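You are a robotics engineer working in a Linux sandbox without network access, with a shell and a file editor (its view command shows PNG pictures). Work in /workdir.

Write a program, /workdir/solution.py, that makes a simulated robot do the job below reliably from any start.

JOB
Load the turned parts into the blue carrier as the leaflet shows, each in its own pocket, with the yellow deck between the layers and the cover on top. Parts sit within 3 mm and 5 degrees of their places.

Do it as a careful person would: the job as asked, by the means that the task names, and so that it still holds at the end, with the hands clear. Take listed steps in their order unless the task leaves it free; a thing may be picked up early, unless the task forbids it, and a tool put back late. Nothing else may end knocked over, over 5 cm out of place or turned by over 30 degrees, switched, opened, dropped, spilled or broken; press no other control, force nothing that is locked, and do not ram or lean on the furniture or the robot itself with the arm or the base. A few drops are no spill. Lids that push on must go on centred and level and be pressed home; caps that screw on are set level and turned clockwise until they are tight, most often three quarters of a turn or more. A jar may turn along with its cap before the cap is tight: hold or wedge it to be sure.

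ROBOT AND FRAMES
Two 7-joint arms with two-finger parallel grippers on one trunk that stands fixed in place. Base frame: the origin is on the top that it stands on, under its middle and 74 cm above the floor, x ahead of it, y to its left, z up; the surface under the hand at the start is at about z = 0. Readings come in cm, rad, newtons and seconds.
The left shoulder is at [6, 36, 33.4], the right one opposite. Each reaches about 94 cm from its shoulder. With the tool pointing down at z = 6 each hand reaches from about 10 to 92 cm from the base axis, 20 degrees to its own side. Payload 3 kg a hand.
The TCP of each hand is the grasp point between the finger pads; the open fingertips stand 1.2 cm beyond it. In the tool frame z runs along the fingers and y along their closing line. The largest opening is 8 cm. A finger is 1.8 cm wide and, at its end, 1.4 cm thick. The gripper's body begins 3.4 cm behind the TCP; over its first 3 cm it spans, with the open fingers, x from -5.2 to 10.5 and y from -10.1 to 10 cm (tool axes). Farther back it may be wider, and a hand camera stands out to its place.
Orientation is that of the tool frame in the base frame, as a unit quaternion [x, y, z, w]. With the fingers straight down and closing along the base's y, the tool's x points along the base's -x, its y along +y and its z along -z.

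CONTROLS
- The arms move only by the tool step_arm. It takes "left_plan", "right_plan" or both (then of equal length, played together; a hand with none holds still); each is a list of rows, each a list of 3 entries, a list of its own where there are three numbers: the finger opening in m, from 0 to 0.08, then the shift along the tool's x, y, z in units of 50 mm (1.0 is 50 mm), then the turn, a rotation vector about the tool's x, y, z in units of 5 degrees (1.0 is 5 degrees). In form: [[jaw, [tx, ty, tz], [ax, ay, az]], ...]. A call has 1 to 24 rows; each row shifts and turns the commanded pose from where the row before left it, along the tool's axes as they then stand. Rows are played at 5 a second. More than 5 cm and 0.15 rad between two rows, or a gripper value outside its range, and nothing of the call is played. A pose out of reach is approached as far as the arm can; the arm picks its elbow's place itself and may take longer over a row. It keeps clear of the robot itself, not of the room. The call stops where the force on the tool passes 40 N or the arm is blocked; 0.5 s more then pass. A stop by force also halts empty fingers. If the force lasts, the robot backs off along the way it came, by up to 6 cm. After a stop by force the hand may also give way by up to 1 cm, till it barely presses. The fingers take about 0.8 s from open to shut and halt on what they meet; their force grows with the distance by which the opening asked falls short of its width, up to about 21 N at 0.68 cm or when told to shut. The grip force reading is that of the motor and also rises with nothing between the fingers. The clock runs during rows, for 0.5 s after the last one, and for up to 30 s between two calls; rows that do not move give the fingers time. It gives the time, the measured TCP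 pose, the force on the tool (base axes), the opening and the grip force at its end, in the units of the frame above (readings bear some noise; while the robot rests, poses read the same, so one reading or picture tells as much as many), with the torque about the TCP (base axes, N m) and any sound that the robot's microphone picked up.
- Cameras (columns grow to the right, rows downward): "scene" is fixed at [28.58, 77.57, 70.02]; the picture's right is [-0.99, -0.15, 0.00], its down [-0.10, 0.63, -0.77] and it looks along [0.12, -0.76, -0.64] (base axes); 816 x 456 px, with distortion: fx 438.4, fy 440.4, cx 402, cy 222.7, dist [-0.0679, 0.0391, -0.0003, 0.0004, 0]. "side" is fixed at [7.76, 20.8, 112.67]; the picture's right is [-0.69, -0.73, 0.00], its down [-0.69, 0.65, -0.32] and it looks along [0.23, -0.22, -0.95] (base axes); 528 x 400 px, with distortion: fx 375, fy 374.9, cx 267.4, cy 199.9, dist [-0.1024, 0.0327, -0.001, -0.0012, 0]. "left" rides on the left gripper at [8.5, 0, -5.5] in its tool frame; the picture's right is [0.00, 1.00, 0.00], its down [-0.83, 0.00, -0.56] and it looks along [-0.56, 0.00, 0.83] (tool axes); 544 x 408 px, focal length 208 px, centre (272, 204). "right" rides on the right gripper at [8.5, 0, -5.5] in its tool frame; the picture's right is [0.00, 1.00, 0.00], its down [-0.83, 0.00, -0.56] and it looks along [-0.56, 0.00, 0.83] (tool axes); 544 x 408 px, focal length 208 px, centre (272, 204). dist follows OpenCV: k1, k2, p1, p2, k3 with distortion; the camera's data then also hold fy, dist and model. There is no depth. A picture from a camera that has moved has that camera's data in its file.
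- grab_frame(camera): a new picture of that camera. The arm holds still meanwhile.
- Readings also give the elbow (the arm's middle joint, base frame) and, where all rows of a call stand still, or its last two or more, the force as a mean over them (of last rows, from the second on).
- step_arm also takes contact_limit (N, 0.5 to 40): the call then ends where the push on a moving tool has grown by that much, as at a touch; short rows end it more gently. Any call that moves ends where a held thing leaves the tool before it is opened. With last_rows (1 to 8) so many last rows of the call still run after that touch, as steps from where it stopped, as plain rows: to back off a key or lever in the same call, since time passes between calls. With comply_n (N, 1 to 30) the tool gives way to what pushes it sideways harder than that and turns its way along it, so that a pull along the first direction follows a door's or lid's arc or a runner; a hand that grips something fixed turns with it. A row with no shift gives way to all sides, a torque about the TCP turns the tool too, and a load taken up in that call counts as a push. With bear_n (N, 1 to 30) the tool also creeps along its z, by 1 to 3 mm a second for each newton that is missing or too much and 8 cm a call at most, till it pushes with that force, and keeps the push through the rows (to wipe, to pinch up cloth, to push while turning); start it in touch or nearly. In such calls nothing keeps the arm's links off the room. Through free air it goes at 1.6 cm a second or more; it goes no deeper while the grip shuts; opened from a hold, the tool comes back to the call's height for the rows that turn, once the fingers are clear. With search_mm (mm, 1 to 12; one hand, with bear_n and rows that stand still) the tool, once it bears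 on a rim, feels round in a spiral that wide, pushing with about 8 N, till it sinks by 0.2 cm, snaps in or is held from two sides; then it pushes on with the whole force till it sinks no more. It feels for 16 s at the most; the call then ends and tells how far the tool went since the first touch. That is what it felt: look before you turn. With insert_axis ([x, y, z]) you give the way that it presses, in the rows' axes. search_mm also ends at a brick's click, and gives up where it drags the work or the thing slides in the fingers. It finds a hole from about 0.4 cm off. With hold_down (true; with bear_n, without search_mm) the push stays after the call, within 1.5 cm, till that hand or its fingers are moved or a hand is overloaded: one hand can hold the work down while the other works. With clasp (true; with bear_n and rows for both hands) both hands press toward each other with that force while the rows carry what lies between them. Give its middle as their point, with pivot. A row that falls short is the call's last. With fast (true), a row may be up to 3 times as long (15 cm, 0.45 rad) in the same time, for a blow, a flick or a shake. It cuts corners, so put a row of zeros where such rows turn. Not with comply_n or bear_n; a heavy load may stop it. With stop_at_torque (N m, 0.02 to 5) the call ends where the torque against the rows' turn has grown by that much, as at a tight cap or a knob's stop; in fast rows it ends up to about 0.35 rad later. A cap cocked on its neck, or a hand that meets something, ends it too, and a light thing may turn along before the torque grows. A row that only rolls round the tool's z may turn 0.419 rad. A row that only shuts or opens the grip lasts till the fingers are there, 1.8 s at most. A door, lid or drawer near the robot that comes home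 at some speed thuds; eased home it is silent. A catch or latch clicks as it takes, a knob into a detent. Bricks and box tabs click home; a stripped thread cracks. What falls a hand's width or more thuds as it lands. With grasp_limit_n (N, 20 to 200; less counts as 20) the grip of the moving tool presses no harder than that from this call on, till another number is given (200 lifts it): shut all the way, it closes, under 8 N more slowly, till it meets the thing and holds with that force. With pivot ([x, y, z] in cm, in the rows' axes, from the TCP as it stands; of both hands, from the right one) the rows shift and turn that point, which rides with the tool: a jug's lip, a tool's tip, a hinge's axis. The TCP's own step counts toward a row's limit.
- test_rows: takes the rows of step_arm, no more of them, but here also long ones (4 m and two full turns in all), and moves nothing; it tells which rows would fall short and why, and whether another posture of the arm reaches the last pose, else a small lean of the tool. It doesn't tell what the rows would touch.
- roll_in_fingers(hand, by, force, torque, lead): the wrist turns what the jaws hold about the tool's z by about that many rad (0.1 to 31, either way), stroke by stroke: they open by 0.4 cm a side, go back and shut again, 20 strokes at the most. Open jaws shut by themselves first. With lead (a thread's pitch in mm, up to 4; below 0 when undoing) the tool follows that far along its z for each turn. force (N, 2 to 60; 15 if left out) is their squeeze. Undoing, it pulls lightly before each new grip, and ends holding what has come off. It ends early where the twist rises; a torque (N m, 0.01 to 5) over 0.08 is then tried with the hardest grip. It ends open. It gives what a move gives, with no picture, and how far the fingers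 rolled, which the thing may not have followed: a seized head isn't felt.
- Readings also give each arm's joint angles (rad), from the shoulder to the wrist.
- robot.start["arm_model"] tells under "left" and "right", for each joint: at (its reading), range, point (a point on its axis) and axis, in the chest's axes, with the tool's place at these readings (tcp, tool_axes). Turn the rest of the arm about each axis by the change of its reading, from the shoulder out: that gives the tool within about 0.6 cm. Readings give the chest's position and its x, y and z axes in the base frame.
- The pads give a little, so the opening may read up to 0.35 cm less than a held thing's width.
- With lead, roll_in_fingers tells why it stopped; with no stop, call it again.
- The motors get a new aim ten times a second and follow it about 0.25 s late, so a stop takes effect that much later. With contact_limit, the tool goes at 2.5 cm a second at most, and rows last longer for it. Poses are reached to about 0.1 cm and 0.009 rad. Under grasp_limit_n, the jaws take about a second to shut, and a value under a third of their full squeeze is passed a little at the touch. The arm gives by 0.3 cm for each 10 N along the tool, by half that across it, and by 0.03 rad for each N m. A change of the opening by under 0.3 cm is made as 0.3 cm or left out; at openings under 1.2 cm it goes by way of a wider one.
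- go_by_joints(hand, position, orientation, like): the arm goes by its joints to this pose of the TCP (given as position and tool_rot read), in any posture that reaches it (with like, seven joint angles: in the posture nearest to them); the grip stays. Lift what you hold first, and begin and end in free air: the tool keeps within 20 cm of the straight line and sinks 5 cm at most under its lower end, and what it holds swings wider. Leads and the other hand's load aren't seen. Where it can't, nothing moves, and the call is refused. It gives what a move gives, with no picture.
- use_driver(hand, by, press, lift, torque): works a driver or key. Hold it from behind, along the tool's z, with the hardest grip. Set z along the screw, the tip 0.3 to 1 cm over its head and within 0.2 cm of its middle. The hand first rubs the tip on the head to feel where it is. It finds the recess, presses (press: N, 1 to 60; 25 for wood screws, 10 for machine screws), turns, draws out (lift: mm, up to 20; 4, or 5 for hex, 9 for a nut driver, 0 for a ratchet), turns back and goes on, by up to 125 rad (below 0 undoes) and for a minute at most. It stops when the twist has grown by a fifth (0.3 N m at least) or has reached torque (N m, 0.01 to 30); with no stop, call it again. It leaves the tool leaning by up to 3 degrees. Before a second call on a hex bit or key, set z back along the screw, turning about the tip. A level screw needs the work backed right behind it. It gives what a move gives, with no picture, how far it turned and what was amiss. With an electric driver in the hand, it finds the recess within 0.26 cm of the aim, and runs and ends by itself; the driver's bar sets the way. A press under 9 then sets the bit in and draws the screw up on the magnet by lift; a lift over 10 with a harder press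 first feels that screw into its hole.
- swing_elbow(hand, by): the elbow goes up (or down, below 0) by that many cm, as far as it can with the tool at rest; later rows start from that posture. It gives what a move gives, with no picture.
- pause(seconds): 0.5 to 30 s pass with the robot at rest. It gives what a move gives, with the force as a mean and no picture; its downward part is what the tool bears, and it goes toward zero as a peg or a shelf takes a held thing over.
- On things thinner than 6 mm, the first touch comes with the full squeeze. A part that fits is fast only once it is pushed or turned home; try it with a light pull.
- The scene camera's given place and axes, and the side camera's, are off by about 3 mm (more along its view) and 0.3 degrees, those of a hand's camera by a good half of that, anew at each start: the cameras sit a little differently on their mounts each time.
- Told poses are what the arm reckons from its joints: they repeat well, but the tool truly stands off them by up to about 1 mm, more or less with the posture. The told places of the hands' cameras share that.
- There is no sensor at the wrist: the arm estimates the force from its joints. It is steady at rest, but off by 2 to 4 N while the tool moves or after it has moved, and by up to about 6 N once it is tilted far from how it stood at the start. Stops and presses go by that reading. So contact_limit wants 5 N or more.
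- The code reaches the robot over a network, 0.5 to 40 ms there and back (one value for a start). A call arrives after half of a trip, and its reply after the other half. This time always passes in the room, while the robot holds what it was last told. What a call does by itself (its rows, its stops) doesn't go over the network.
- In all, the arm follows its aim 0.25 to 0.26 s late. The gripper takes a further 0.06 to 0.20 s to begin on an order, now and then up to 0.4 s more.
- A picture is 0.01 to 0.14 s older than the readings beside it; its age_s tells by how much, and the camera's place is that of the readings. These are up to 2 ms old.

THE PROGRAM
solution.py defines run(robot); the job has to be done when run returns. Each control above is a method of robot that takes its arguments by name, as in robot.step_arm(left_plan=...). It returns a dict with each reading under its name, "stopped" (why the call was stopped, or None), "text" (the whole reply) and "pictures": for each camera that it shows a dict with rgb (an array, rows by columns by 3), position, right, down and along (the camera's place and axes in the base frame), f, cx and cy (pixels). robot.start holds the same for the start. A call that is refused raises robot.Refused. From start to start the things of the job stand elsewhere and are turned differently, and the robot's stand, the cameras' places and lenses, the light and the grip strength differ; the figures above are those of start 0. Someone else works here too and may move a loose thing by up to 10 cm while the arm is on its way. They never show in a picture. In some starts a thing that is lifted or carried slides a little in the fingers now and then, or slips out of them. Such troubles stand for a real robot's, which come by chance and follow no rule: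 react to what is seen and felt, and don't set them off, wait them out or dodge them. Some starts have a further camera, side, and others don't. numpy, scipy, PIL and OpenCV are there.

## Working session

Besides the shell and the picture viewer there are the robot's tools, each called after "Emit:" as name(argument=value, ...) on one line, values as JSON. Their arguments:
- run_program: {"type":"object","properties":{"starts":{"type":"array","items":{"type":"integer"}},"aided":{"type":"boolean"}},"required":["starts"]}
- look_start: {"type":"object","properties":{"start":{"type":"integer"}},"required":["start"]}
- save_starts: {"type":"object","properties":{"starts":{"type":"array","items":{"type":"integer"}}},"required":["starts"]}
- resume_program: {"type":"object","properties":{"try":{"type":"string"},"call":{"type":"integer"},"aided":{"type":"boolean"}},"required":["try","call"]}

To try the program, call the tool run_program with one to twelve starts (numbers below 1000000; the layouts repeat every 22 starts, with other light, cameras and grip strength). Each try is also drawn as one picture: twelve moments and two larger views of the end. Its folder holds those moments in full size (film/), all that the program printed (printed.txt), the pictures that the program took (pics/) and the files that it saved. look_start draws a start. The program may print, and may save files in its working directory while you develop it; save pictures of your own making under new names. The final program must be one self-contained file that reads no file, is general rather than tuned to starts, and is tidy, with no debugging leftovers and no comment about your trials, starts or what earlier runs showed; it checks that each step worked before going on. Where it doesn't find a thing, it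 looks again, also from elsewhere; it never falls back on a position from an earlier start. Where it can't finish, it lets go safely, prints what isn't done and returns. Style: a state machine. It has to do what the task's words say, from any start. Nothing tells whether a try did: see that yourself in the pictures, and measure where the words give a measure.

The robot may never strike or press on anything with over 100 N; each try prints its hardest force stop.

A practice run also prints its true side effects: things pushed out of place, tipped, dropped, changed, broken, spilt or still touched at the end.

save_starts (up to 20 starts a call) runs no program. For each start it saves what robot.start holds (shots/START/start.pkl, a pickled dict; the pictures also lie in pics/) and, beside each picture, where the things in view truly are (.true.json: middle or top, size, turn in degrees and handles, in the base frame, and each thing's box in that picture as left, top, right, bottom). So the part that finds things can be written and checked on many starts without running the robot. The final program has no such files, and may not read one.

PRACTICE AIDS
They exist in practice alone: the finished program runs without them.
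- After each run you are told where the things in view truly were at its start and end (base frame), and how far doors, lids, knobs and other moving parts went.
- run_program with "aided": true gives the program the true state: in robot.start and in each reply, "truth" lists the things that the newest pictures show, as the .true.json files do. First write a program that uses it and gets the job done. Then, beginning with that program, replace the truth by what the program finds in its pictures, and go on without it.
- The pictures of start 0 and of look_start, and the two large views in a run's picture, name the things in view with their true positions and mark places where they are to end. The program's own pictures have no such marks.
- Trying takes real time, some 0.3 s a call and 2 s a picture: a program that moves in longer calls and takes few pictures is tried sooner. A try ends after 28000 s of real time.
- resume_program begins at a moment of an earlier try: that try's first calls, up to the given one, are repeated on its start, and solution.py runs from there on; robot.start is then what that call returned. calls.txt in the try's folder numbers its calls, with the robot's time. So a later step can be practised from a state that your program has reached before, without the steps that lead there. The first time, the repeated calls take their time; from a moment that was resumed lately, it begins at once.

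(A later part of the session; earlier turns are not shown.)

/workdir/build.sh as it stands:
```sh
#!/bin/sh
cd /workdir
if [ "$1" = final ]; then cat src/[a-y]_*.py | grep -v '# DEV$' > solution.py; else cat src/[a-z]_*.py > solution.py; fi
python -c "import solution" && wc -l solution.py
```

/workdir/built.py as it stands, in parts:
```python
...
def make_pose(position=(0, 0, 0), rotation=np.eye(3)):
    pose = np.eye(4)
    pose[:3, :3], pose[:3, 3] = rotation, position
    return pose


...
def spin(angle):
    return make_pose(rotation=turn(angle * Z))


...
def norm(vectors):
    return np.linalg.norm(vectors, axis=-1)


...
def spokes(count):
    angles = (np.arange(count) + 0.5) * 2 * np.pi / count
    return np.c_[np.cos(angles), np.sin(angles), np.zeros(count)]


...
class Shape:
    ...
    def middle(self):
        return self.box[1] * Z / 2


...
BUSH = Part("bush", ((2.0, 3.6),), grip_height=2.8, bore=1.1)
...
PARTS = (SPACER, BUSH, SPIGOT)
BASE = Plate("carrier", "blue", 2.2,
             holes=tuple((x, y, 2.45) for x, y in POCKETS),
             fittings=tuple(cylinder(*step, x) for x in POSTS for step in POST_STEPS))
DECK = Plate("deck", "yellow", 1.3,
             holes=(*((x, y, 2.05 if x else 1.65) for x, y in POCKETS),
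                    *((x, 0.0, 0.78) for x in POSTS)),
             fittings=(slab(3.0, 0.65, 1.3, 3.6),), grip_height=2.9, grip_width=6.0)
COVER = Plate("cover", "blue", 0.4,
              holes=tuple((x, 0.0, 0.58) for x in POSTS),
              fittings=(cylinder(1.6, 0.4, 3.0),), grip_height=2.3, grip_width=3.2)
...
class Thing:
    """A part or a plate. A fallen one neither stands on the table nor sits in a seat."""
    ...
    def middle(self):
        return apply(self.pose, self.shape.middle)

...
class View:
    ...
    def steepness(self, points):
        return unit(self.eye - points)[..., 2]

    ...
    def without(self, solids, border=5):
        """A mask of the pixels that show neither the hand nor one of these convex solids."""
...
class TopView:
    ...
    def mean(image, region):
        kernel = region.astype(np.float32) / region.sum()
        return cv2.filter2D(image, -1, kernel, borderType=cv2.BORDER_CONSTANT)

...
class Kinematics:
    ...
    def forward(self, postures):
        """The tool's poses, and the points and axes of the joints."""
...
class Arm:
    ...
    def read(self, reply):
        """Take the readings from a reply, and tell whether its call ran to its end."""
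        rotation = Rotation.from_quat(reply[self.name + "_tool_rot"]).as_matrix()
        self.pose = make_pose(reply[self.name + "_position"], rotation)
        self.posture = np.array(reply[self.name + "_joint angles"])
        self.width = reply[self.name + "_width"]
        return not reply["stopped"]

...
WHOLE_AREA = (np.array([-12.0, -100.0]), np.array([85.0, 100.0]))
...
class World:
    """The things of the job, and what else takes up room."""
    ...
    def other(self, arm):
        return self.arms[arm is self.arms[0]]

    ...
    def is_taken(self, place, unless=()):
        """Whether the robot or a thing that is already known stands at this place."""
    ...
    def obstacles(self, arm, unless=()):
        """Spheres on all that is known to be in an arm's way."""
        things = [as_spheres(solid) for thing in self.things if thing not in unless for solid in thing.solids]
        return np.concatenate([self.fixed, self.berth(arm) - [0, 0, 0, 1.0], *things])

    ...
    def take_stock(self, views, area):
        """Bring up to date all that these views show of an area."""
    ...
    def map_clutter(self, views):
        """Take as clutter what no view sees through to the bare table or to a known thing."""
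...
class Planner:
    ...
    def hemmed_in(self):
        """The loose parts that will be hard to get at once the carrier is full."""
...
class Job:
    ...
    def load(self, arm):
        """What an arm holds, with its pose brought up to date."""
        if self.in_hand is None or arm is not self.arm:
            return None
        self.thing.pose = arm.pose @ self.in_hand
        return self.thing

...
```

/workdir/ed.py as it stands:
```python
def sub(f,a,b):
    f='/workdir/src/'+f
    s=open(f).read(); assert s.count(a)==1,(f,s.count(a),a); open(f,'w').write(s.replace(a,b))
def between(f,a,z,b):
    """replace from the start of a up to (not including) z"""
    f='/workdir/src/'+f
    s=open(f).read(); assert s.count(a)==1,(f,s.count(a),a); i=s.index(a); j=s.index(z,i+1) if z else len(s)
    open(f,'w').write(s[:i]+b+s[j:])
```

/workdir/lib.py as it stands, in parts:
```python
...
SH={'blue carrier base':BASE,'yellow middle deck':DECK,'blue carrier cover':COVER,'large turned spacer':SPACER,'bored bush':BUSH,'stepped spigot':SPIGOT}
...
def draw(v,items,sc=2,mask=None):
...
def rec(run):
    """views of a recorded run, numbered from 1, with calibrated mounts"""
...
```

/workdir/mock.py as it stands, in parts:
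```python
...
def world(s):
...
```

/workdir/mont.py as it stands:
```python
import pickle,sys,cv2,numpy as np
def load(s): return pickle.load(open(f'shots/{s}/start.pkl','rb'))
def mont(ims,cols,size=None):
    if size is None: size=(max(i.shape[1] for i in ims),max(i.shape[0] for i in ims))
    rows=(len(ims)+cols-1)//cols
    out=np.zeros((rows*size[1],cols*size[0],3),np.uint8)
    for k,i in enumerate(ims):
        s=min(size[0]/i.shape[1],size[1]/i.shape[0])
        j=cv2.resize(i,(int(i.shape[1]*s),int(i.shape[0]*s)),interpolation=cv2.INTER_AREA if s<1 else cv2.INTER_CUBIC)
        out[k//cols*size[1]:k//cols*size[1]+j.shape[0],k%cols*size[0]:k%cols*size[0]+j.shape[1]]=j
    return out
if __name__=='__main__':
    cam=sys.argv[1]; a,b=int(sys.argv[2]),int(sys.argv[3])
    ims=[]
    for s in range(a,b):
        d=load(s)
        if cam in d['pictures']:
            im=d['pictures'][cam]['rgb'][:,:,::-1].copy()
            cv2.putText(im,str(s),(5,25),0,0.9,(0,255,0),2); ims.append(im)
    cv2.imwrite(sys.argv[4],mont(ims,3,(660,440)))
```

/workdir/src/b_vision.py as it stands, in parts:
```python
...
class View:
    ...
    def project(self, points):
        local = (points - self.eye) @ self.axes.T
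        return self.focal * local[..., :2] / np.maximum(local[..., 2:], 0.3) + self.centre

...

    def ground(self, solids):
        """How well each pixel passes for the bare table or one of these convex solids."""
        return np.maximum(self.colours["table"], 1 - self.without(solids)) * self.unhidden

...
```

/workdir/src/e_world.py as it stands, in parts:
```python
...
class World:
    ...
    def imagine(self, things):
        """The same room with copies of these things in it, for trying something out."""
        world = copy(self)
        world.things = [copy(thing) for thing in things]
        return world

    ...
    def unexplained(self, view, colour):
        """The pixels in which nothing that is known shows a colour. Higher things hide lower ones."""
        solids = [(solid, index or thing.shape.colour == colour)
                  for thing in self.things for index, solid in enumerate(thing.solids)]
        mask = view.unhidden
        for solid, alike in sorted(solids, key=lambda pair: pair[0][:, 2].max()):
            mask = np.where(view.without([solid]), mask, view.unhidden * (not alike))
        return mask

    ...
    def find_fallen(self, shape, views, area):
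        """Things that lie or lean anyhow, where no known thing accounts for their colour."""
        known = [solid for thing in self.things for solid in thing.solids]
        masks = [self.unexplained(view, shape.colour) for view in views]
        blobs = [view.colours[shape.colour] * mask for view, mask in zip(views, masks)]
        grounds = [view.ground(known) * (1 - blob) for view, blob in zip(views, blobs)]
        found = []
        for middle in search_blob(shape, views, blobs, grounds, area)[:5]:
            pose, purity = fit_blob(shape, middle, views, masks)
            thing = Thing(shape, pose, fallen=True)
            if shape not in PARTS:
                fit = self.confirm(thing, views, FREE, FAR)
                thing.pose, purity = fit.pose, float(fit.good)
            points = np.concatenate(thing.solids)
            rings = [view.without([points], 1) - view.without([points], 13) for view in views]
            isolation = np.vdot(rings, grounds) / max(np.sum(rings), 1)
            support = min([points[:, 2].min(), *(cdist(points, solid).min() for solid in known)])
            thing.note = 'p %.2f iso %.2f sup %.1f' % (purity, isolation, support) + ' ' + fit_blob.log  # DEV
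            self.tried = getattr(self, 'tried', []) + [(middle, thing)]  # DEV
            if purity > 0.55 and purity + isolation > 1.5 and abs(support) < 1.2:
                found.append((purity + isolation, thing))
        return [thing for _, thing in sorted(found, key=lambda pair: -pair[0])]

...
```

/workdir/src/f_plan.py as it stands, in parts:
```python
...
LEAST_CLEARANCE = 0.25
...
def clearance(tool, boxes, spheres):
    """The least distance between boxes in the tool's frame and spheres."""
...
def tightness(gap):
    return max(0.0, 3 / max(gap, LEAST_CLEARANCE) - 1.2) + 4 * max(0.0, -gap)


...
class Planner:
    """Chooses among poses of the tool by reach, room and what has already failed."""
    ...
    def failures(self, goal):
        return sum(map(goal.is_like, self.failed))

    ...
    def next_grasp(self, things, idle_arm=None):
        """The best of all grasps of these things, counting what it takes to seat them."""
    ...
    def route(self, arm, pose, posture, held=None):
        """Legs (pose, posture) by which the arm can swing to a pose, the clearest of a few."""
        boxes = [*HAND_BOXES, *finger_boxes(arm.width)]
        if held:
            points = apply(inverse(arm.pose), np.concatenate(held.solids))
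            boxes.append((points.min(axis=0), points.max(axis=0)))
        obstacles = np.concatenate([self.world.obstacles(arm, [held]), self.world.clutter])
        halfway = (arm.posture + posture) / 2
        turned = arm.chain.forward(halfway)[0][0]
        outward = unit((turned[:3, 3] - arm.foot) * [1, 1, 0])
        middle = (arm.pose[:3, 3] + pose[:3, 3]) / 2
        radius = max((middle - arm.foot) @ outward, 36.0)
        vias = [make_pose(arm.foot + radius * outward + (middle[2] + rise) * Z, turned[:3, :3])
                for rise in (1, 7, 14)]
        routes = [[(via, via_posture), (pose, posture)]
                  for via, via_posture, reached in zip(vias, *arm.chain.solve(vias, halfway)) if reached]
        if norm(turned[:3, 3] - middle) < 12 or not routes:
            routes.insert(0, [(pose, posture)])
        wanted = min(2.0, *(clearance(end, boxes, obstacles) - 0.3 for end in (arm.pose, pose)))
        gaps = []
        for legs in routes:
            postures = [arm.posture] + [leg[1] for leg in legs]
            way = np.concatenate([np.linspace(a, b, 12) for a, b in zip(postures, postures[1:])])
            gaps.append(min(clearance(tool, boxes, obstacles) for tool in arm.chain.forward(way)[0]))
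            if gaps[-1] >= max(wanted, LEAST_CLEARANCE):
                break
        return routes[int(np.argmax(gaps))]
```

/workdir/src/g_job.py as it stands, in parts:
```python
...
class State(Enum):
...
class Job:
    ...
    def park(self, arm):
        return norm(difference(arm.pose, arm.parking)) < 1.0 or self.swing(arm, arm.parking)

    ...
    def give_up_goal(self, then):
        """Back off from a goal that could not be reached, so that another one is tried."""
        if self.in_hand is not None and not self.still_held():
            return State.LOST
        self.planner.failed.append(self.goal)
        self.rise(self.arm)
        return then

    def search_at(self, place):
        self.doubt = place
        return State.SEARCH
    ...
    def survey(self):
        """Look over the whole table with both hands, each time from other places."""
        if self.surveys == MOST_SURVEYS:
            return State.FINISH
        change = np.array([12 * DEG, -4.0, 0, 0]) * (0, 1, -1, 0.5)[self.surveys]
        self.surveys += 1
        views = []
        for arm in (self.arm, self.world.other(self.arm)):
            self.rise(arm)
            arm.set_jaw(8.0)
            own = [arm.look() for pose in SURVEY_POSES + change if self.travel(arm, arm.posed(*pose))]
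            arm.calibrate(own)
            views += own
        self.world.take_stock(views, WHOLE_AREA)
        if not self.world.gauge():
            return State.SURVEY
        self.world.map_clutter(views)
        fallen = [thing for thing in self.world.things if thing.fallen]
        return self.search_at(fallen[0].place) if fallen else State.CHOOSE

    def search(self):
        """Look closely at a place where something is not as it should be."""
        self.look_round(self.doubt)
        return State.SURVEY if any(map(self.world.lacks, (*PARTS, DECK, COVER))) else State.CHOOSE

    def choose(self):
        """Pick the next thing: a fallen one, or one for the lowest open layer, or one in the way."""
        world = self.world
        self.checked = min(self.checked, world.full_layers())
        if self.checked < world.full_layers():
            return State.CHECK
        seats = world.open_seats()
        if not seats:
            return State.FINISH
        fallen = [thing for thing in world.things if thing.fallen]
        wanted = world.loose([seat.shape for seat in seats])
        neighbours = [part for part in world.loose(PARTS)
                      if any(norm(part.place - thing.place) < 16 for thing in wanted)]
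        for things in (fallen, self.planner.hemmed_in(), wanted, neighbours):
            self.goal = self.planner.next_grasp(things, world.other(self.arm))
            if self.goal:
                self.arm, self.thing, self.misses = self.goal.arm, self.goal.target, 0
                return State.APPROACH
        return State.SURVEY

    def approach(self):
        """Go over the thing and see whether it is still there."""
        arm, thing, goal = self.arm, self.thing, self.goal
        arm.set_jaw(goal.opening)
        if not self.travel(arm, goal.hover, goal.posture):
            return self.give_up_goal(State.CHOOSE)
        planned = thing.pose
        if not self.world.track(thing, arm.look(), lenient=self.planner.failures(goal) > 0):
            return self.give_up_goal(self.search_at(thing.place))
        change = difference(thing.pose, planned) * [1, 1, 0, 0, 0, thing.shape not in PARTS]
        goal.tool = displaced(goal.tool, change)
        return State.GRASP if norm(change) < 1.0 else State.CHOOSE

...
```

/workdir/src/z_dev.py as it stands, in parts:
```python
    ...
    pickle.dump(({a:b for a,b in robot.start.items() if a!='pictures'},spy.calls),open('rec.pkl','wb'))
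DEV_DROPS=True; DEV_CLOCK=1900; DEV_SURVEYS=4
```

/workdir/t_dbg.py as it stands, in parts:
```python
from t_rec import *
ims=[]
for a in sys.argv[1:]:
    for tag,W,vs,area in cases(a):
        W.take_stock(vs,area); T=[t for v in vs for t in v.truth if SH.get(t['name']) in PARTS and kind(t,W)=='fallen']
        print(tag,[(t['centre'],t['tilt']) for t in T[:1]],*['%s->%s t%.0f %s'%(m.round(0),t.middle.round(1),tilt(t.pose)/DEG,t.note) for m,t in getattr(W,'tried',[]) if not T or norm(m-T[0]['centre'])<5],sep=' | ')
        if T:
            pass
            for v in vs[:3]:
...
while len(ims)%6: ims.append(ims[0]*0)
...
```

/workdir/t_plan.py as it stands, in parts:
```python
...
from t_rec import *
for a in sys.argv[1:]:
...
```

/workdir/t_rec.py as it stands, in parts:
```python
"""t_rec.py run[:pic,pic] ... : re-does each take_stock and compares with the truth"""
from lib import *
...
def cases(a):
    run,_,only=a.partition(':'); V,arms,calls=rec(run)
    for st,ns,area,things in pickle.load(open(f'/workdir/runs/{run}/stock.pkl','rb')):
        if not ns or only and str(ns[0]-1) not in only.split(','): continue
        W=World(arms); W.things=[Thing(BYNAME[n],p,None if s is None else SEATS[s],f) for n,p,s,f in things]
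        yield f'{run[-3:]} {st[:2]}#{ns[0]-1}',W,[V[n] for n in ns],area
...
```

```bash
cd /workdir && export OMP_NUM_THREADS=1 OPENBLAS_NUM_THREADS=1 && cat > moves.py <<'E'
from lib import *
for f in sorted(glob.glob(f'/workdir/runs/{sys.argv[1]}*/rec.pkl')):
    start,calls=pickle.load(open(f,'rb')); first={}; pic=0; grips=0; out=[]; gripped=[]; seen=[]; slips=[]
    for i,(n,k,c) in enumerate(calls):
        if isinstance(c,str): continue
        if n=='step_arm':
            h='left' if 'left_plan' in k else 'right'; p=k[h+'_plan']
            if len(p)==1 and p[0][0]==0 and not any(p[0][1]) and c[h+'_width']>1: grips+=1; gripped.append(np.array(c[h+'_position']))
        if n!='grab_frame':
            if 'left the tool' in str(c['stopped']): slips.append(grips)
            continue
        pic+=1
        for t in c.get('truth') or []:
            if t['name'] not in SH: continue
            p=np.array(t['centre'])
            if any(a==t['name'] and norm(b-p)<1 for a,b in seen): continue
            if pic>8 and t['foot_top_z'][0]<.2 and t['tilt']<3:
                near=[b for a,b in seen if a==t['name'] and norm(b-p)<10.5 and b[2]<3 and not any(norm((g-b)[:2])<2 for g in gripped) and not any(u['name']==a and norm(b-u['centre'])<1 for u in c['truth'])]
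                if near: out.append('%s g%d %s->%s r%.0f'%(SH[t['name']].name,grips+1,near[0][:2].round(),p[:2].round(),min(norm(p[:2]-[6,36]),norm(p[:2]-[6,-36]))))
            seen.append((t['name'],p))
    if out or slips: print(f.split('/')[3][-3:],*out,'slips',slips)
E
python moves.py '01[3457]' | sed 's/\[ */[/g; s/\. */ /g' | tr '\n' ';'
```

```text
rt1 spacer g5 [46 -28 ]->[42 -33 ] r37 slips [];100 spacer g10 [13 10 ]->[11 10 ] r26 slips [];rt4 cover g9 [50 -26 ]->[52 -26 ] r47 slips [];109 slips [3, 8];110 slips [10, 16];111 bush g12 [44 49 ]->[43 41 ] r37 slips [5, 7, 9, 14];112 slips [4];113 spacer g7 [17 -2 ]->[13 -7 ] r30 slips [];114 slips [3];115 slips [3];116 bush g10 [48 52 ]->[51 56 ] r50 slips [];118 spacer g1 [11 4 ]->[11 -4 ] r32 slips [];119 slips [2, 5, 11];115 slips [1, 11];120 slips [6, 12];122 slips [10, 12];123 spacer g5 [30 46 ]->[26 42 ] r21 spacer g6 [30 46 ]->[36 53 ] r35 slips [];124 bush g9 [45 57 ]->[43 50 ] r39 slips [];129 spacer g1 [18 -10 ]->[12 -16 ] r20 slips [];154 spacer g3 [22 15 ]->[30 15 ] r32 slips [];155 slips [13];157 bush g5 [25 -61 ]->[24 -60 ] r30 slips [];158 slips [8];159 slips [5, 13];160 slips [2, 16];161 bush g1 [15 21 ]->[22 28 ] r18 slips [];162 spacer g2 [24 -58 ]->[17 -60 ] r27 slips [9, 18, 21];163 spigot g8 [30 -43 ]->[32 -43 ] r26 slips [7];
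```

```bash
cd /workdir && export OMP_NUM_THREADS=1 OPENBLAS_NUM_THREADS=1 && python - <<'E'
from ed import *
sub('f_plan.py','''        vias = [make_pose(arm.foot + radius * outward + (middle[2] + rise) * Z, turned[:3, :3])
                for rise in (1, 7, 14)]
''','''        vias = [make_pose(arm.foot + (radius - back) * outward + (middle[2] + rise) * Z, turned[:3, :3])
                for back, rise in product((0, 12), (1, 7, 14))]
''')
between('f_plan.py','        gaps = []\n        for legs',None,'''        costs = []
        for legs in routes:
            postures = [arm.posture] + [leg[1] for leg in legs]
            way = np.concatenate([np.linspace(a, b, 12) for a, b in zip(postures, postures[1:])])
            gaps = [clearance(tool, boxes, obstacles) for tool in arm.chain.forward(way)[0]]
            if min(gaps) >= max(wanted, LEAST_CLEARANCE):
                return legs
            costs.append(np.mean([tightness(gap) ** 2 for gap in gaps]))
        return routes[int(np.argmin(costs))]
''')
sub('g_job.py','''        self.rise(self.arm)
        return then
''','''        self.rise(self.arm)
        if self.planner.failures(self.goal) > 2:
            self.park(self.arm)
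        return then
''')
sub('g_job.py','''        return State.SURVEY if any(map(self.world.lacks, (*PARTS, DECK, COVER))) else State.CHOOSE
''','''        astray = any(map(self.world.lacks, (*PARTS, DECK, COVER)))
        return State.SURVEY if astray and not self.surveys else State.CHOOSE
''')
E
cat > t_dead.py <<'E'
from lib import *
from multiprocessing import Pool
V,arms,calls=rec('017_start161'); W=World(arms); W.things=[Thing(BASE,make_pose([31.5,float(sys.argv[1]),0])@spin(np.pi/2))]
def f(p):
    th=Thing(BUSH,make_pose([*p,0]))
    if np.min(norm((W.obstacles(arms[0])[:,:3]-th.middle))-W.obstacles(arms[0])[:,3])<3 or W.is_taken(th.place): return ' '
    g=Planner(W).next_grasp([th])
    return '#' if not g else '?' if g.gap<0 else g.arm.name[0] if g.gap>.6 else g.arm.name[0].upper()
if __name__=='__main__':
    ys=np.arange(56,2,-3)
    with Pool(2) as P:
        for x in range(30,-2,-3): print('%3d'%x,' '.join(P.map(f,[(x,y) for y in ys])))
    print('   ',' '.join(str(y)[0] for y in ys))
E
time python t_dead.py 10; python t_dead.py 20
```

```text
 30 l l l l l l l l l l                
 27 l l l l l l l l l l                
 24 l l l l l l l l l l                
 21 l l l l l l l l l l r r r r r r r r
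 18 l l l l l l l l l l l r r r r r r r
 15 l l l l l         L l l r r r r r l
 12 l l l l             l l r r r r r l
  9 l l l                 l l r r r r r
  6 l l l                 l l r r r r  
  3 l l l                 l l l R r R  
  0 l l l                 # # l ? R    
    5 5 5 4 4 4 3 3 3 2 2 2 2 1 1 1 8 5
 30 l l l l l l l                      
 27 l l l l l l l                      
 24 l l l l l l l                      
 21 l l l l l l l # # # R r r r r r r r
 18 l l l l l l l # L l l r r r r r r r
 15 l l l l l         L l l r r r r r l
 12 l l l l             l l r r r r r l
  9 l l l                 l l r r r r r
  6 l l l                 l l r r r r  
  3 l l l                 l l l R r R  
  0 l l l                 # # l ? R    
    5 5 5 4 4 4 3 3 3 2 2 2 2 1 1 1 8 5
real	0m42.853s
user	1m16.889s
sys	0m0.135s
```

```bash
cd /workdir && export OMP_NUM_THREADS=1 OPENBLAS_NUM_THREADS=1 && python - <<'E'
from ed import *
between('g_job.py','        for things in (fallen, self.planner.hemmed_in()','    def approach','''        goals = [planner.next_grasp(things, world.other(self.arm))
                 for things in (fallen, planner.hemmed_in(), wanted)]
        self.goal = (min(filter(None, goals), key=lambda goal: planner.failures(goal) // 2, default=None)
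                     or planner.next_grasp(neighbours))
        if not self.goal:
            return State.SURVEY
        self.arm, self.thing, self.misses = self.goal.arm, self.goal.target, 0
        return State.APPROACH

''')
sub('g_job.py','''        world = self.world
        self.checked = min(''','''        world, planner = self.world, self.planner
        self.checked = min(''')
E
python - <<'E'
from lib import *
V,arms,calls=rec('017_start154'); W=World(arms); W.take_stock(V[1:9],WHOLE_AREA); W.map_clutter(V[1:9]); print(len(W.clutter))
p=np.array([57.9,-4,2.4]); ims=[]
for v in sorted(V[31:39],key=lambda v:-v.steepness(p))[:2]:
    m=v.without([s[:3]+s[3]*np.r_[spokes(4),[Z,-2*Z]]*[.5,.5,1] for s in W.clutter if (s[:3]-v.eye)@v.axes[2]>4],1)
    ims.append(draw(v,[],1,m))
cv2.imwrite('tmp/a.png',np.hstack(ims))
E
```

```text
4955
```

View /workdir/tmp/a.png

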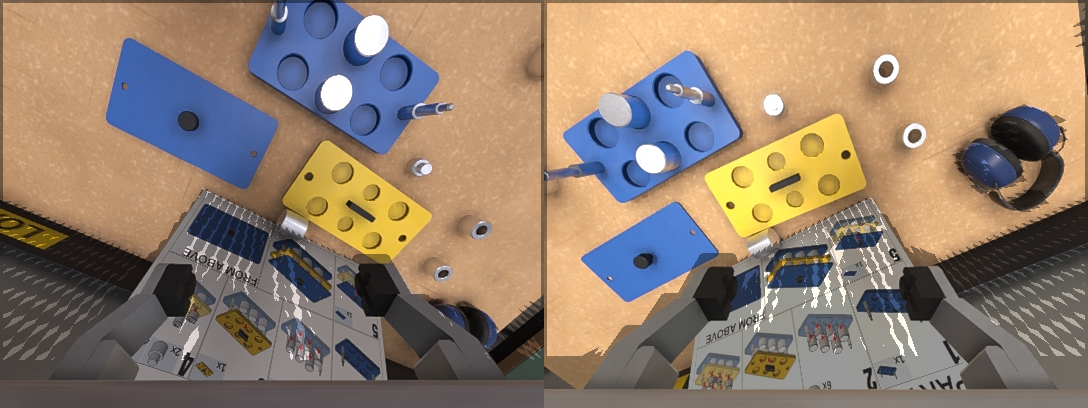

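```bash
cd /workdir && export OMP_NUM_THREADS=1 OPENBLAS_NUM_THREADS=1 && python - <<'E'
from ed import *
sub('b_vision.py','''    def ground(self, solids):''','''    def without_spheres(self, spheres):
        """The same for spheres (x, y, z, radius)."""
        mask = self.unhidden.copy()
        depths = (spheres[:, :3] - self.eye) @ self.axes[2]
        for pixel, radius, depth in zip(self.project(spheres[:, :3]), spheres[:, 3], depths):
            if depth > 2 * radius:
                cv2.circle(mask, pixel.astype(int), int(self.focal * radius / depth), 0, -1)
        return mask

    def ground(self, solids):''')
sub('e_world.py','''        mask = view.unhidden
        for solid, alike''','''        mask = view.without_spheres(np.r_[self.fixed, self.clutter] - [0, 0, 0, 0.3])
        for solid, alike''')
sub('e_world.py','''        grounds = [view.ground(known) * (1 - blob) for view, blob in zip(views, blobs)]
''','''        grounds = [np.maximum(view.ground(known), view.unhidden - mask) * (1 - blob)
                   for view, mask, blob in zip(views, masks, blobs)]
''')
sub('g_job.py','''        self.world.map_clutter(views)
''','''        if not len(self.world.open_table):
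            self.world.map_clutter(views)
''')
s=open('t_rec.py').read()
s=s.replace("V,arms,calls=rec(run)\n","V,arms,calls=rec(run); W0=World(arms); W0.take_stock(V[1:9],WHOLE_AREA); W0.map_clutter(V[1:9])\n").replace("W=World(arms); W.things=","W=W0.imagine([]); W.things=")
open('t_rec.py','w').write(s)
E
python t_dbg.py 017_start154:30,49,60 | cut -c1-500;  python t_plan.py 017_start154:30
```

```text
154 su#30 | [([57.9, -4.0, 2.4], 90)] | [58. -4.  4.]->[58.9 -4.2  3.7] t59 p 0.95 iso 0.91 sup 0.4 31:14.5/0.88 53:17.1/0.94 59:18.0/0.95
154 su#49 | [([37.6, -18.0, 4.8], 0)] | [ 38. -18.   6.]->[ 37.8 -17.9   4.5] t1 p 1.00 iso 0.92 sup 0.3 1:43.5/1.00 1:43.6/1.00 101:36.5/0.72
154 su#60 | [([37.6, -18.0, 4.8], 0)] | [ 38. -18.   6.]->[ 37.8 -17.9   4.5] t1 p 1.00 iso 0.95 sup 0.2 1:42.4/1.00 1:42.5/1.00 81:35.1/0.79
154 su#30 spacer [58.9 -4.2  3.7] t59: right pitch -0 open 6.6 cost 13.2 gap 3.6 lean 4 -> [28.7 23.   3.6] 1s
```

```bash
cd /workdir && export OMP_NUM_THREADS=1 OPENBLAS_NUM_THREADS=1 && for s in 155 156 157 159 162 163 164 165; do python tl.py 017_start$s 0 2000 3000 | sed -E 's/\{(...)[a-z]* \[[^]]*\] \[[^]]*\] te \[[^]]*\] tilt ([0-9]+)\}/{\1 t\2}/g; s/>[lr]...-?[0-9]+ rel/./g; s/@[0-9]+//g; s/ \[[^]]*\]//' | tr -d '\n'; echo; done; sed -i 's/^DEV_DROPS=True/DEV_DROPS=False/' src/z_dev.py; ./build.sh; (nohup python t_rec.py '01[67]_*' > tmp/t_rec.txt 2>&1 &)
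```

```text
== 017_start155 SURVEY#0:15 . . . >rspa-12   DROP spacer LOST SEARCH#26 {spa t89} >rspa-20 set . >lspa45 set >lspa0   DROP spacer LOST SEARCH#42:15 . >lspa45 set . CHECK#58:15 . CHECK#66:15 >lbus0 LOST SEARCH#71:15 . . . . >lspi35 set . >rbus35 set . CHECK#110:15 . CHECK#118:15
== 017_start156 SURVEY#0:15 >lspi-20 set . . . . >rspa12   DROP spacer LOST SEARCH#33 {spa t90} >rspa-20 set . >rspa35 set . CHECK#52:15 >ldec-0   DROP deck LOST SEARCH#57:15 . CHECK#65:15 >lbus-0   DROP bush LOST SEARCH#71 {bus t0} >lbus-0 set . . . . . >rbus45 set . CHECK#110:15 . CHECK#118:15
== 017_start157 SURVEY#0:15 . . >rspa-0   DROP spacer LOST SEARCH#20:15 >rspa-0   DROP spacer LOST SEARCH#25 {spa t90} >rspa55 set . . . >rspa45 set . CHECK#54:15 . CHECK#62:15 . . >rbus12   DROP bush LOST SEARCH#78 {bus t90} >rbus-12 set badSE . . . . CHECK#104:15 . CHECK#112:15
== 017_start159 SURVEY#0:15 >lspi-20 set . . . >lspa20 LOST SEARCH#28:15 . . >rspa-20   DROP spacer LOST SEARCH#43:15 >rspa-0   DROP spacer LOST SEARCH#47:15 . CHECK#55:15 . CHECK#63:15 . >rspi-0 LOST SEARCH#73:15 . . >rspi-0   DROP spigot LOST SEARCH#89 {spi t0} >rspi-0 set . . >rbus35 set . CHECK#113:15 . CHECK#121:15
== 017_start162 SURVEY#0:15 >rbus55 set >rspa12 badGR badAP badAP SEARCH#14:15 . >rspa12   DROP spacer LOST SEARCH#25 {spa t0} >lspa-0 set . . . >rspa35 set >rspa-0 LOST SEARCH#51:15 . >rspa45 set . CHECK#67:15 >ldec-0   DROP deck LOST SEARCH#72:15 . CHECK#80:15 . . . >rspi-0 LOST SEARCH#100:15 . . >rbus55 set LOST SEARCH#115:15 . CHECK#123:15 . CHECK#131:15
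== 017_start163 SURVEY#0:15 . >rspa-0   DROP spacer LOST SEARCH#15:15 . . . . >rspa35 LOST SEARCH#40:15 >rspa35 set . CHECK#51:15 . CHECK#59:15 . >lbus-0   DROP bush LOST SEARCH#70 {bus t0} >rbus12 set . . . >rspi12 set >rspi12   DROP spigot LOST SEARCH#96:15 . >rbus12 set . CHECK#112:15 . CHECK#120:15
== 017_start164 SURVEY#0:15 . >lspa-0   DROP spacer LOST SEARCH#16 {spa t0} >lspa45 set . . . . >rspa35 set . CHECK#50:15 . CHECK#58:15 . >rspi-0   DROP spigot LOST SEARCH#69 {spi t33} >rspi-0 set . . . . >rbus55 set . CHECK#103:15 . CHECK#111:15
== 017_start165 SURVEY#0:15 >lbus-20 set . . . . . . CHECK#41:15 . CHECK#49:15 . . . . . >rspi35 set . CHECK#85:15 . CHECK#93:15
1888 solution.py
```

Emit:
run_program(starts=[161,166,167,168,169,170,171,172,173,174,175,176], aided=true)

```text
start 161: the program ran to its end; ended at 984 s after 542 calls; force stops 0; side effects: none; picture: runs/018_start161/film.png
truly, at the start (base frame, cm): yellow middle deck middle [50.3, 31.8, 1.8], turned -89.0 degrees; blue carrier cover middle [48.6, -7.7, 1.5], turned -88.0 degrees; large turned spacer middle [41.7, 54.0, 2.5], turned 172.0 degrees; bored bush middle [15.1, 20.7, 1.8], turned 90.0 degrees; large turned spacer middle [30.7, 33.1, 2.5], turned 31.0 degrees; stepped spigot middle [29.1, 49.0, 1.8], turned -3.0 degrees; large turned spacer middle [21.9, 53.3, 2.5], turned 47.0 degrees; bored bush middle [17.7, 12.9, 1.8], turned -33.0 degrees; large turned spacer middle [17.0, -0.2, 2.5], turned 44.0 degrees; bored bush middle [31.0, 42.0, 1.8], turned -104.0 degrees; large turned spacer middle [21.2, -32.7, 2.5], turned 41.0 degrees; stepped spigot middle [27.1, -16.6, 1.8], turned 69.0 degrees; large turned spacer middle [35.2, -22.4, 2.5], turned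 -16.0 degrees; bored bush middle [53.3, -26.8, 1.8], turned -160.0 degrees; leaflet middle [69.9, 13.2, 13.3], turned -88.0 degrees; ear defenders middle [66.0, 64.0, 4.1], turned -70.0 degrees
truly, at the end (base frame, cm): yellow middle deck middle [31.5, 10.0, 8.1], turned -90.0 degrees; blue carrier cover middle [48.6, -7.7, 1.5], turned -88.0 degrees; large turned spacer middle [35.6, 10.0, 3.6], turned 120.0 degrees; bored bush middle [17.7, 27.7, 1.8], turned 89.0 degrees; large turned spacer middle [27.5, 17.2, 3.6], turned -89.0 degrees; stepped spigot middle [27.4, 10.1, 8.5], turned -63.0 degrees; large turned spacer middle [35.5, 17.2, 3.6], turned -73.0 degrees; bored bush middle [27.4, 2.9, 8.5], turned -40.0 degrees; large turned spacer middle [35.5, 2.7, 3.6], turned 14.0 degrees; bored bush middle [35.5, 2.9, 8.5], turned -119.0 degrees; large turned spacer middle [27.5, 2.8, 3.6], turned 131.0 degrees; stepped spigot middle [35.5, 10.0, 8.5], turned 99.0 degrees; large turned spacer middle [27.5, 10.0, 3.6], turned -16.0 degrees; bored bush middle [27.5, 17.2, 8.5], turned -152.0 degrees
Not done. Not seen in the carrier: bush, cover
clock 984 real 1225 cpu 200 calls 542 pics 116 surveys 4
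{'step_arm': 272, 'go_by_joints': 150, 'pause': 77, 'grab_frame': 79} 13:29:28

start 166: the program ran to its end; ended at 861 s after 511 calls; force stops 0; side effects: none; picture: runs/018_start166/film.png
truly, at the start (base frame, cm): yellow middle deck middle [50.3, 26.9, 1.8], turned -90.0 degrees; blue carrier cover middle [49.8, -7.9, 1.5], turned -93.0 degrees; large turned spacer middle [14.4, 12.6, 2.5], turned -124.0 degrees; bored bush middle [38.5, 42.9, 1.8], turned 146.0 degrees; large turned spacer middle [30.1, 60.9, 2.5], turned 114.0 degrees; stepped spigot middle [26.6, 41.5, 1.8], turned -120.0 degrees; large turned spacer middle [38.0, 34.4, 2.5], turned 86.0 degrees; bored bush middle [34.5, -18.7, 1.8], turned -74.0 degrees; large turned spacer middle [26.9, -10.1, 2.5], turned 58.0 degrees; bored bush middle [33.5, 49.9, 1.8], turned -19.0 degrees; large turned spacer middle [24.4, -42.1, 2.5], turned 61.0 degrees; stepped spigot middle [19.2, -18.9, 1.8], turned -178.0 degrees; large turned spacer middle [10.3, -14.8, 2.5], turned -169.0 degrees; bored bush middle [12.4, 3.7, 1.8], turned 175.0 degrees; leaflet middle [70.0, 15.2, 13.3], turned -87.0 degrees; blue carrier base middle [31.5, 10.0, 6.1], turned -90.0 degrees
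truly, at the end (base frame, cm): yellow middle deck middle [31.5, 10.0, 8.1], turned -90.0 degrees; blue carrier cover middle [31.5, 10.0, 12.0], turned -90.0 degrees; large turned spacer middle [27.4, 17.3, 3.6], turned -34.0 degrees; bored bush middle [35.5, 2.8, 8.5], turned -49.0 degrees; large turned spacer middle [35.5, 2.9, 3.6], turned 69.0 degrees; stepped spigot middle [27.5, 9.9, 8.5], turned 74.0 degrees; large turned spacer middle [27.5, 10.1, 3.6], turned -79.0 degrees; bored bush middle [27.6, 2.8, 8.5], turned -86.0 degrees; large turned spacer middle [35.4, 10.2, 3.6], turned 97.0 degrees; bored bush middle [27.5, 17.3, 8.5], turned -132.0 degrees; large turned spacer middle [35.5, 17.4, 3.6], turned -148.0 degrees; stepped spigot middle [35.5, 10.0, 8.5], turned -58.0 degrees; large turned spacer middle [27.5, 2.8, 3.6], turned -147.0 degrees; bored bush middle [35.4, 17.4, 8.5], turned -135.0 degrees
The carrier is loaded and covered.
clock 861 real 1714 cpu 119 calls 511 pics 105 surveys 0
{'step_arm': 736, 'go_by_joints': 119, 'pause': 92, 'grab_frame': 78} 13:26:39

start 167: the program ran to its end; ended at 920 s after 530 calls; force stops 0; side effects: none; picture: runs/018_start167/film.png
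truly, at the start (base frame, cm): yellow middle deck middle [50.4, 27.6, 1.8], turned -87.0 degrees; blue carrier cover middle [50.4, -6.7, 1.5], turned -97.0 degrees; large turned spacer middle [17.4, 45.3, 2.5], turned 67.0 degrees; bored bush middle [22.9, 59.8, 1.8], turned 46.0 degrees; large turned spacer middle [30.3, 46.2, 2.5], turned 118.0 degrees; stepped spigot middle [13.6, 12.5, 1.8], turned 90.0 degrees; large turned spacer middle [46.0, 49.2, 2.5], turned 64.0 degrees; bored bush middle [27.1, -9.3, 1.8], turned 162.0 degrees; large turned spacer middle [46.8, -37.4, 2.5], turned 128.0 degrees; bored bush middle [32.1, 36.4, 1.8], turned -129.0 degrees; large turned spacer middle [16.3, -1.3, 2.5], turned -138.0 degrees; stepped spigot middle [19.9, 10.1, 1.8], turned 3.0 degrees; large turned spacer middle [35.4, -30.8, 2.5], turned 122.0 degrees; bored bush middle [23.4, -18.5, 1.8], turned 67.0 degrees; leaflet middle [71.5, 12.5, 13.3], turned -89.0 degrees; blue carrier base middle [31.5, 10.0, 6.1], turned -90.0 degrees
truly, at the end (base frame, cm): yellow middle deck middle [31.5, 10.0, 8.1], turned -90.0 degrees; blue carrier cover middle [31.5, 10.1, 12.0], turned -90.0 degrees; large turned spacer middle [35.5, 17.1, 3.6], turned -173.0 degrees; bored bush middle [27.5, 2.7, 8.5], turned -47.0 degrees; large turned spacer middle [27.5, 2.8, 3.6], turned -2.0 degrees; stepped spigot middle [27.5, 10.0, 8.5], turned 45.0 degrees; large turned spacer middle [35.5, 10.0, 3.6], turned -25.0 degrees; bored bush middle [27.6, 17.1, 8.5], turned -160.0 degrees; large turned spacer middle [27.4, 10.0, 3.6], turned -37.0 degrees; bored bush middle [35.5, 17.1, 8.5], turned -160.0 degrees; large turned spacer middle [35.5, 2.7, 3.6], turned -167.0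 degrees; stepped spigot middle [35.4, 10.0, 8.5], turned -5.0 degrees; large turned spacer middle [27.6, 17.2, 3.6], turned -180.0 degrees; bored bush middle [35.5, 2.7, 8.5], turned 75.0 degrees
The carrier is loaded and covered.
clock 920 real 1166 cpu 149 calls 529 pics 107 surveys 0
{'step_arm': 320, 'go_by_joints': 112, 'pause': 73, 'grab_frame': 76} 13:28:30

start 168: the simulator could not run this start; take another

start 169: the program ran to its end; ended at 1172 s after 663 calls; force stops 0; side effects: none; picture: runs/018_start169/film.png
truly, at the start (base frame, cm): yellow middle deck middle [50.1, 5.7, 1.8], turned -93.0 degrees; blue carrier cover middle [50.2, -24.7, 1.5], turned -91.0 degrees; large turned spacer middle [37.3, 16.9, 2.5], turned -13.0 degrees; bored bush middle [45.9, 27.7, 1.8], turned 15.0 degrees; large turned spacer middle [15.5, 20.5, 2.5], turned -18.0 degrees; stepped spigot middle [18.1, 10.9, 1.8], turned 121.0 degrees; large turned spacer middle [29.2, 29.3, 2.5], turned -164.0 degrees; bored bush middle [25.2, -57.0, 1.8], turned 56.0 degrees; large turned spacer middle [14.1, -12.7, 2.5], turned 10.0 degrees; bored bush middle [29.4, 16.8, 1.8], turned -124.0 degrees; large turned spacer middle [31.1, -30.3, 2.5], turned 104.0 degrees; stepped spigot middle [19.6, -44.3, 1.8], turned -30.0 degrees; large turned spacer middle [40.7, -47.9, 2.5], turned 167.0 degrees; bored bush middle [10.4, -21.6, 1.8], turned -47.0 degrees; leaflet middle [70.7, -13.2, 13.3], turned -89.0 degrees; ear defenders middle [66.0, 44.0, 4.1], turned -70.0 degrees
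truly, at the end (base frame, cm): yellow middle deck middle [31.5, -10.0, 8.1], turned -90.0 degrees; blue carrier cover middle [50.2, -24.7, 1.5], turned -91.0 degrees; large turned spacer middle [27.6, -10.0, 3.6], turned -65.0 degrees; bored bush middle [27.5, -17.3, 8.5], turned -82.0 degrees; large turned spacer middle [35.6, -2.8, 3.6], turned 11.0 degrees; stepped spigot middle [35.4, -10.0, 8.5], turned 114.0 degrees; large turned spacer middle [27.5, -2.7, 3.6], turned -172.0 degrees; bored bush middle [35.5, -2.9, 8.5], turned 101.0 degrees; large turned spacer middle [27.5, -17.3, 3.6], turned -27.0 degrees; bored bush middle [9.4, 25.1, 1.9], turned 119.0 degrees; large turned spacer middle [35.5, -17.1, 3.6], turned -122.0 degrees; stepped spigot middle [27.4, -10.0, 8.5], turned -113.0 degrees; large turned spacer middle [35.6, -10.0, 3.6], turned -89.0 degrees; bored bush middle [27.5, -2.8, 8.5], turned -77.0 degrees
DEV STOP
clock 1172 real 1322 cpu 188 calls 662 pics 133 surveys 3
{'step_arm': 320, 'go_by_joints': 210, 'pause': 89, 'grab_frame': 95} 13:31:05

start 170: the simulator could not run this start; take another

start 171: the simulator could not run this start; take another

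start 172: the program ran to its end; ended at 760 s after 478 calls; force stops 0; side effects: none; picture: runs/018_start172/film.png
truly, at the start (base frame, cm): yellow middle deck middle [49.7, 43.2, 1.8], turned -90.0 degrees; blue carrier cover middle [48.2, 4.4, 1.5], turned -91.0 degrees; large turned spacer middle [22.2, 40.6, 2.5], turned -157.0 degrees; bored bush middle [33.1, 68.1, 1.8], turned 1.0 degrees; large turned spacer middle [26.2, 50.6, 2.5], turned 113.0 degrees; stepped spigot middle [20.4, 66.1, 1.8], turned -31.0 degrees; large turned spacer middle [36.2, 45.7, 2.5], turned -105.0 degrees; bored bush middle [12.2, -19.5, 1.8], turned -62.0 degrees; large turned spacer middle [27.1, -0.9, 2.5], turned 175.0 degrees; bored bush middle [35.6, 60.5, 1.8], turned 17.0 degrees; large turned spacer middle [14.5, 2.8, 2.5], turned 3.0 degrees; stepped spigot middle [31.3, -25.5, 1.8], turned 54.0 degrees; large turned spacer middle [46.1, -17.4, 2.5], turned -146.0 degrees; bored bush middle [15.5, -11.4, 1.8], turned -153.0 degrees; leaflet middle [69.8, 20.4, 13.3], turned -93.0 degrees; blue carrier base middle [31.5, 20.0, 6.1], turned -90.0 degrees
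truly, at the end (base frame, cm): yellow middle deck middle [31.5, 20.1, 8.1], turned -90.0 degrees; blue carrier cover middle [31.5, 20.1, 12.0], turned -90.0 degrees; large turned spacer middle [27.5, 27.3, 3.6], turned 99.0 degrees; bored bush middle [35.5, 12.9, 8.5], turned 152.0 degrees; large turned spacer middle [27.5, 20.0, 3.6], turned 38.0 degrees; stepped spigot middle [27.5, 20.1, 8.5], turned -69.0 degrees; large turned spacer middle [27.6, 12.8, 3.6], turned -134.0 degrees; bored bush middle [27.6, 27.2, 8.5], turned -151.0 degrees; large turned spacer middle [35.5, 27.2, 3.6], turned -19.0 degrees; bored bush middle [35.6, 27.2, 8.5], turned 24.0 degrees; large turned spacer middle [35.4, 12.8, 3.6], turned 108.0 degrees; stepped spigot middle [35.4, 20.1, 8.5], turned 166.0 degrees; large turned spacer middle [35.5, 19.9, 3.6], turned 139.0 degrees; bored bush middle [27.5, 12.9, 8.5], turned -49.0 degrees
The carrier is loaded and covered.
clock 760 real 1007 cpu 74 calls 478 pics 96 surveys 0
{'step_arm': 278, 'go_by_joints': 108, 'pause': 68, 'grab_frame': 68} 13:25:51

start 173: the simulator could not run this start; take another

start 174: the simulator could not run this start; take another

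start 175: the simulator could not run this start; take another

start 176: the simulator could not run this start; take another
```

```bash
cd /workdir && export OMP_NUM_THREADS=1 OPENBLAS_NUM_THREADS=1 && free -g | head -2; grep '!' tmp/t_rec.txt | cut -c1-150 | head -30; cat > tlc.sh <<'E'
for s in "$@"; do python tl.py $s 0 9000 ${N:-3000} | sed -E 's/\{(...)[a-z]* \[[^]]*\] \[[^]]*\] te \[[^]]*\] tilt ([0-9]+)\}/{\1 t\2}/g; s/>[lr]...-?[0-9]+ rel/./g; s/@[0-9]+//g; s/ \[[^]]*\]//' | tr -d '\n' | sed 's/==/\n==/g'; done; echo
E
sh tlc.sh 018_start161 018_start169
```

```text
               total        used        free      shared  buff/cache   available
Mem:               3           0           3           0           0           3
133 se#118 15 !spigot[36.1, 10.1, 8.5]t81 fallen->seat
133 su#152 15 !spigot[36.1, 10.1, 8.5]t81 fallen->none; !ghost spigot[ 68. -78.   2.] p 1.00 iso 0.81 sup 0.0 49:1.6/1.00 68:1.6/1.00 67:1.6/1.00
133 su#171 15 !spigot[36.1, 10.1, 8.5]t81 fallen->none; !ghost spigot[ -6. -47.   2.] p 1.00 iso 0.87 sup 0.7 80:1.9/1.00 61:1.8/1.00 91:1.9/1.00
142 su#94 15 !bush[27.5, -2.8, 9.1]t26 fallen->seat
142 su#105 15 !bush[27.5, -2.8, 9.1]t26 fallen->seat
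142 su#116 15 !bush[27.5, -2.8, 9.1]t26 fallen->seat
142 su#127 15 !bush[27.5, -2.8, 9.1]t26 fallen->seat
146 se#63 15 !spacer[8.4, 8.2, 2.4]t90 fallen->none; ok spacer t0/3 d0.1 p 1.00 iso 0.97 sup 0.2 3:58.6/1.00 4:58.1/1.00 85:54.3/0.87; !ghost spacer[1
147 se#56 15 !spigot[19.6, 2.6, 1.8]t180 fallen->stand
147 se#68 15 !spigot[19.6, 2.6, 1.8]t180 fallen->stand
147 se#87 15 !spigot[19.5, 2.4, 1.8]t180 fallen->stand
147 se#101 15 !spigot[19.6, 2.5, 1.8]t180 fallen->stand
147 se#115 15 !spigot[19.6, 2.5, 1.8]t180 fallen->stand
147 se#122 15 !spigot[19.6, 2.5, 1.8]t180 fallen->stand
150 se#16 15 !spacer[46.2, 19.5, 2.9]t170 fallen->stand
150 su#78 15 !bush[34.9, 11.1, 9.5]t0 fallen->none; !ghost bush[ 70. -80.   3.] p 1.00 iso 0.87 sup 0.1 56:1.9/1.00 61:2.0/1.00 94:1.9/1.00
150 se#105 14 !bush[34.8, 11.0, 9.5]t0 fallen->none
150 su#108 14 !bush[34.8, 11.0, 9.5]t0 fallen->none
154 se#27 15 !spacer[57.9, -4.0, 2.4]t90 fallen->none; !ghost spacer[57. -5.  4.] p 0.87 iso 0.87 sup 0.1 54:10.0/0.69 62:15.0/0.87 64:13.7/0.75

== 018_start161 SURVEY#0:15 >rbus-12 SEARCH#10:15 >lbus55 >lbus55 . . . . . >rspa45 set . CHECK#48:15 . CHECK#56:15 . . . . . SURVEY#84:15 SURVEY#92:15 SURVEY#100:15 SURVEY#108:15 SURVEY#116:15
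== 018_start169 SURVEY#0:15 . . . . . . CHECK#38:15 . CHECK#46:15 >rbus-0 LOST SEARCH#51 {bus t90} . . . >rspi45 set . SEARCH#77 {bus t90} >rbus45 set >rbus0 badAL rel SURVEY#88 {bus t90} SEARCH#96 {bus t90} SURVEY#99 {bus t90} SEARCH#107 {bus t90} SURVEY#110 {bus t90} SEARCH#118 {bus t90} >lbus55 >lbus55 >lbus55 >lbus55 >lbus55 >lbus55 >lbus55 >lbus55 >lbus55 >lbus55 >lbus55 >lbus55
```

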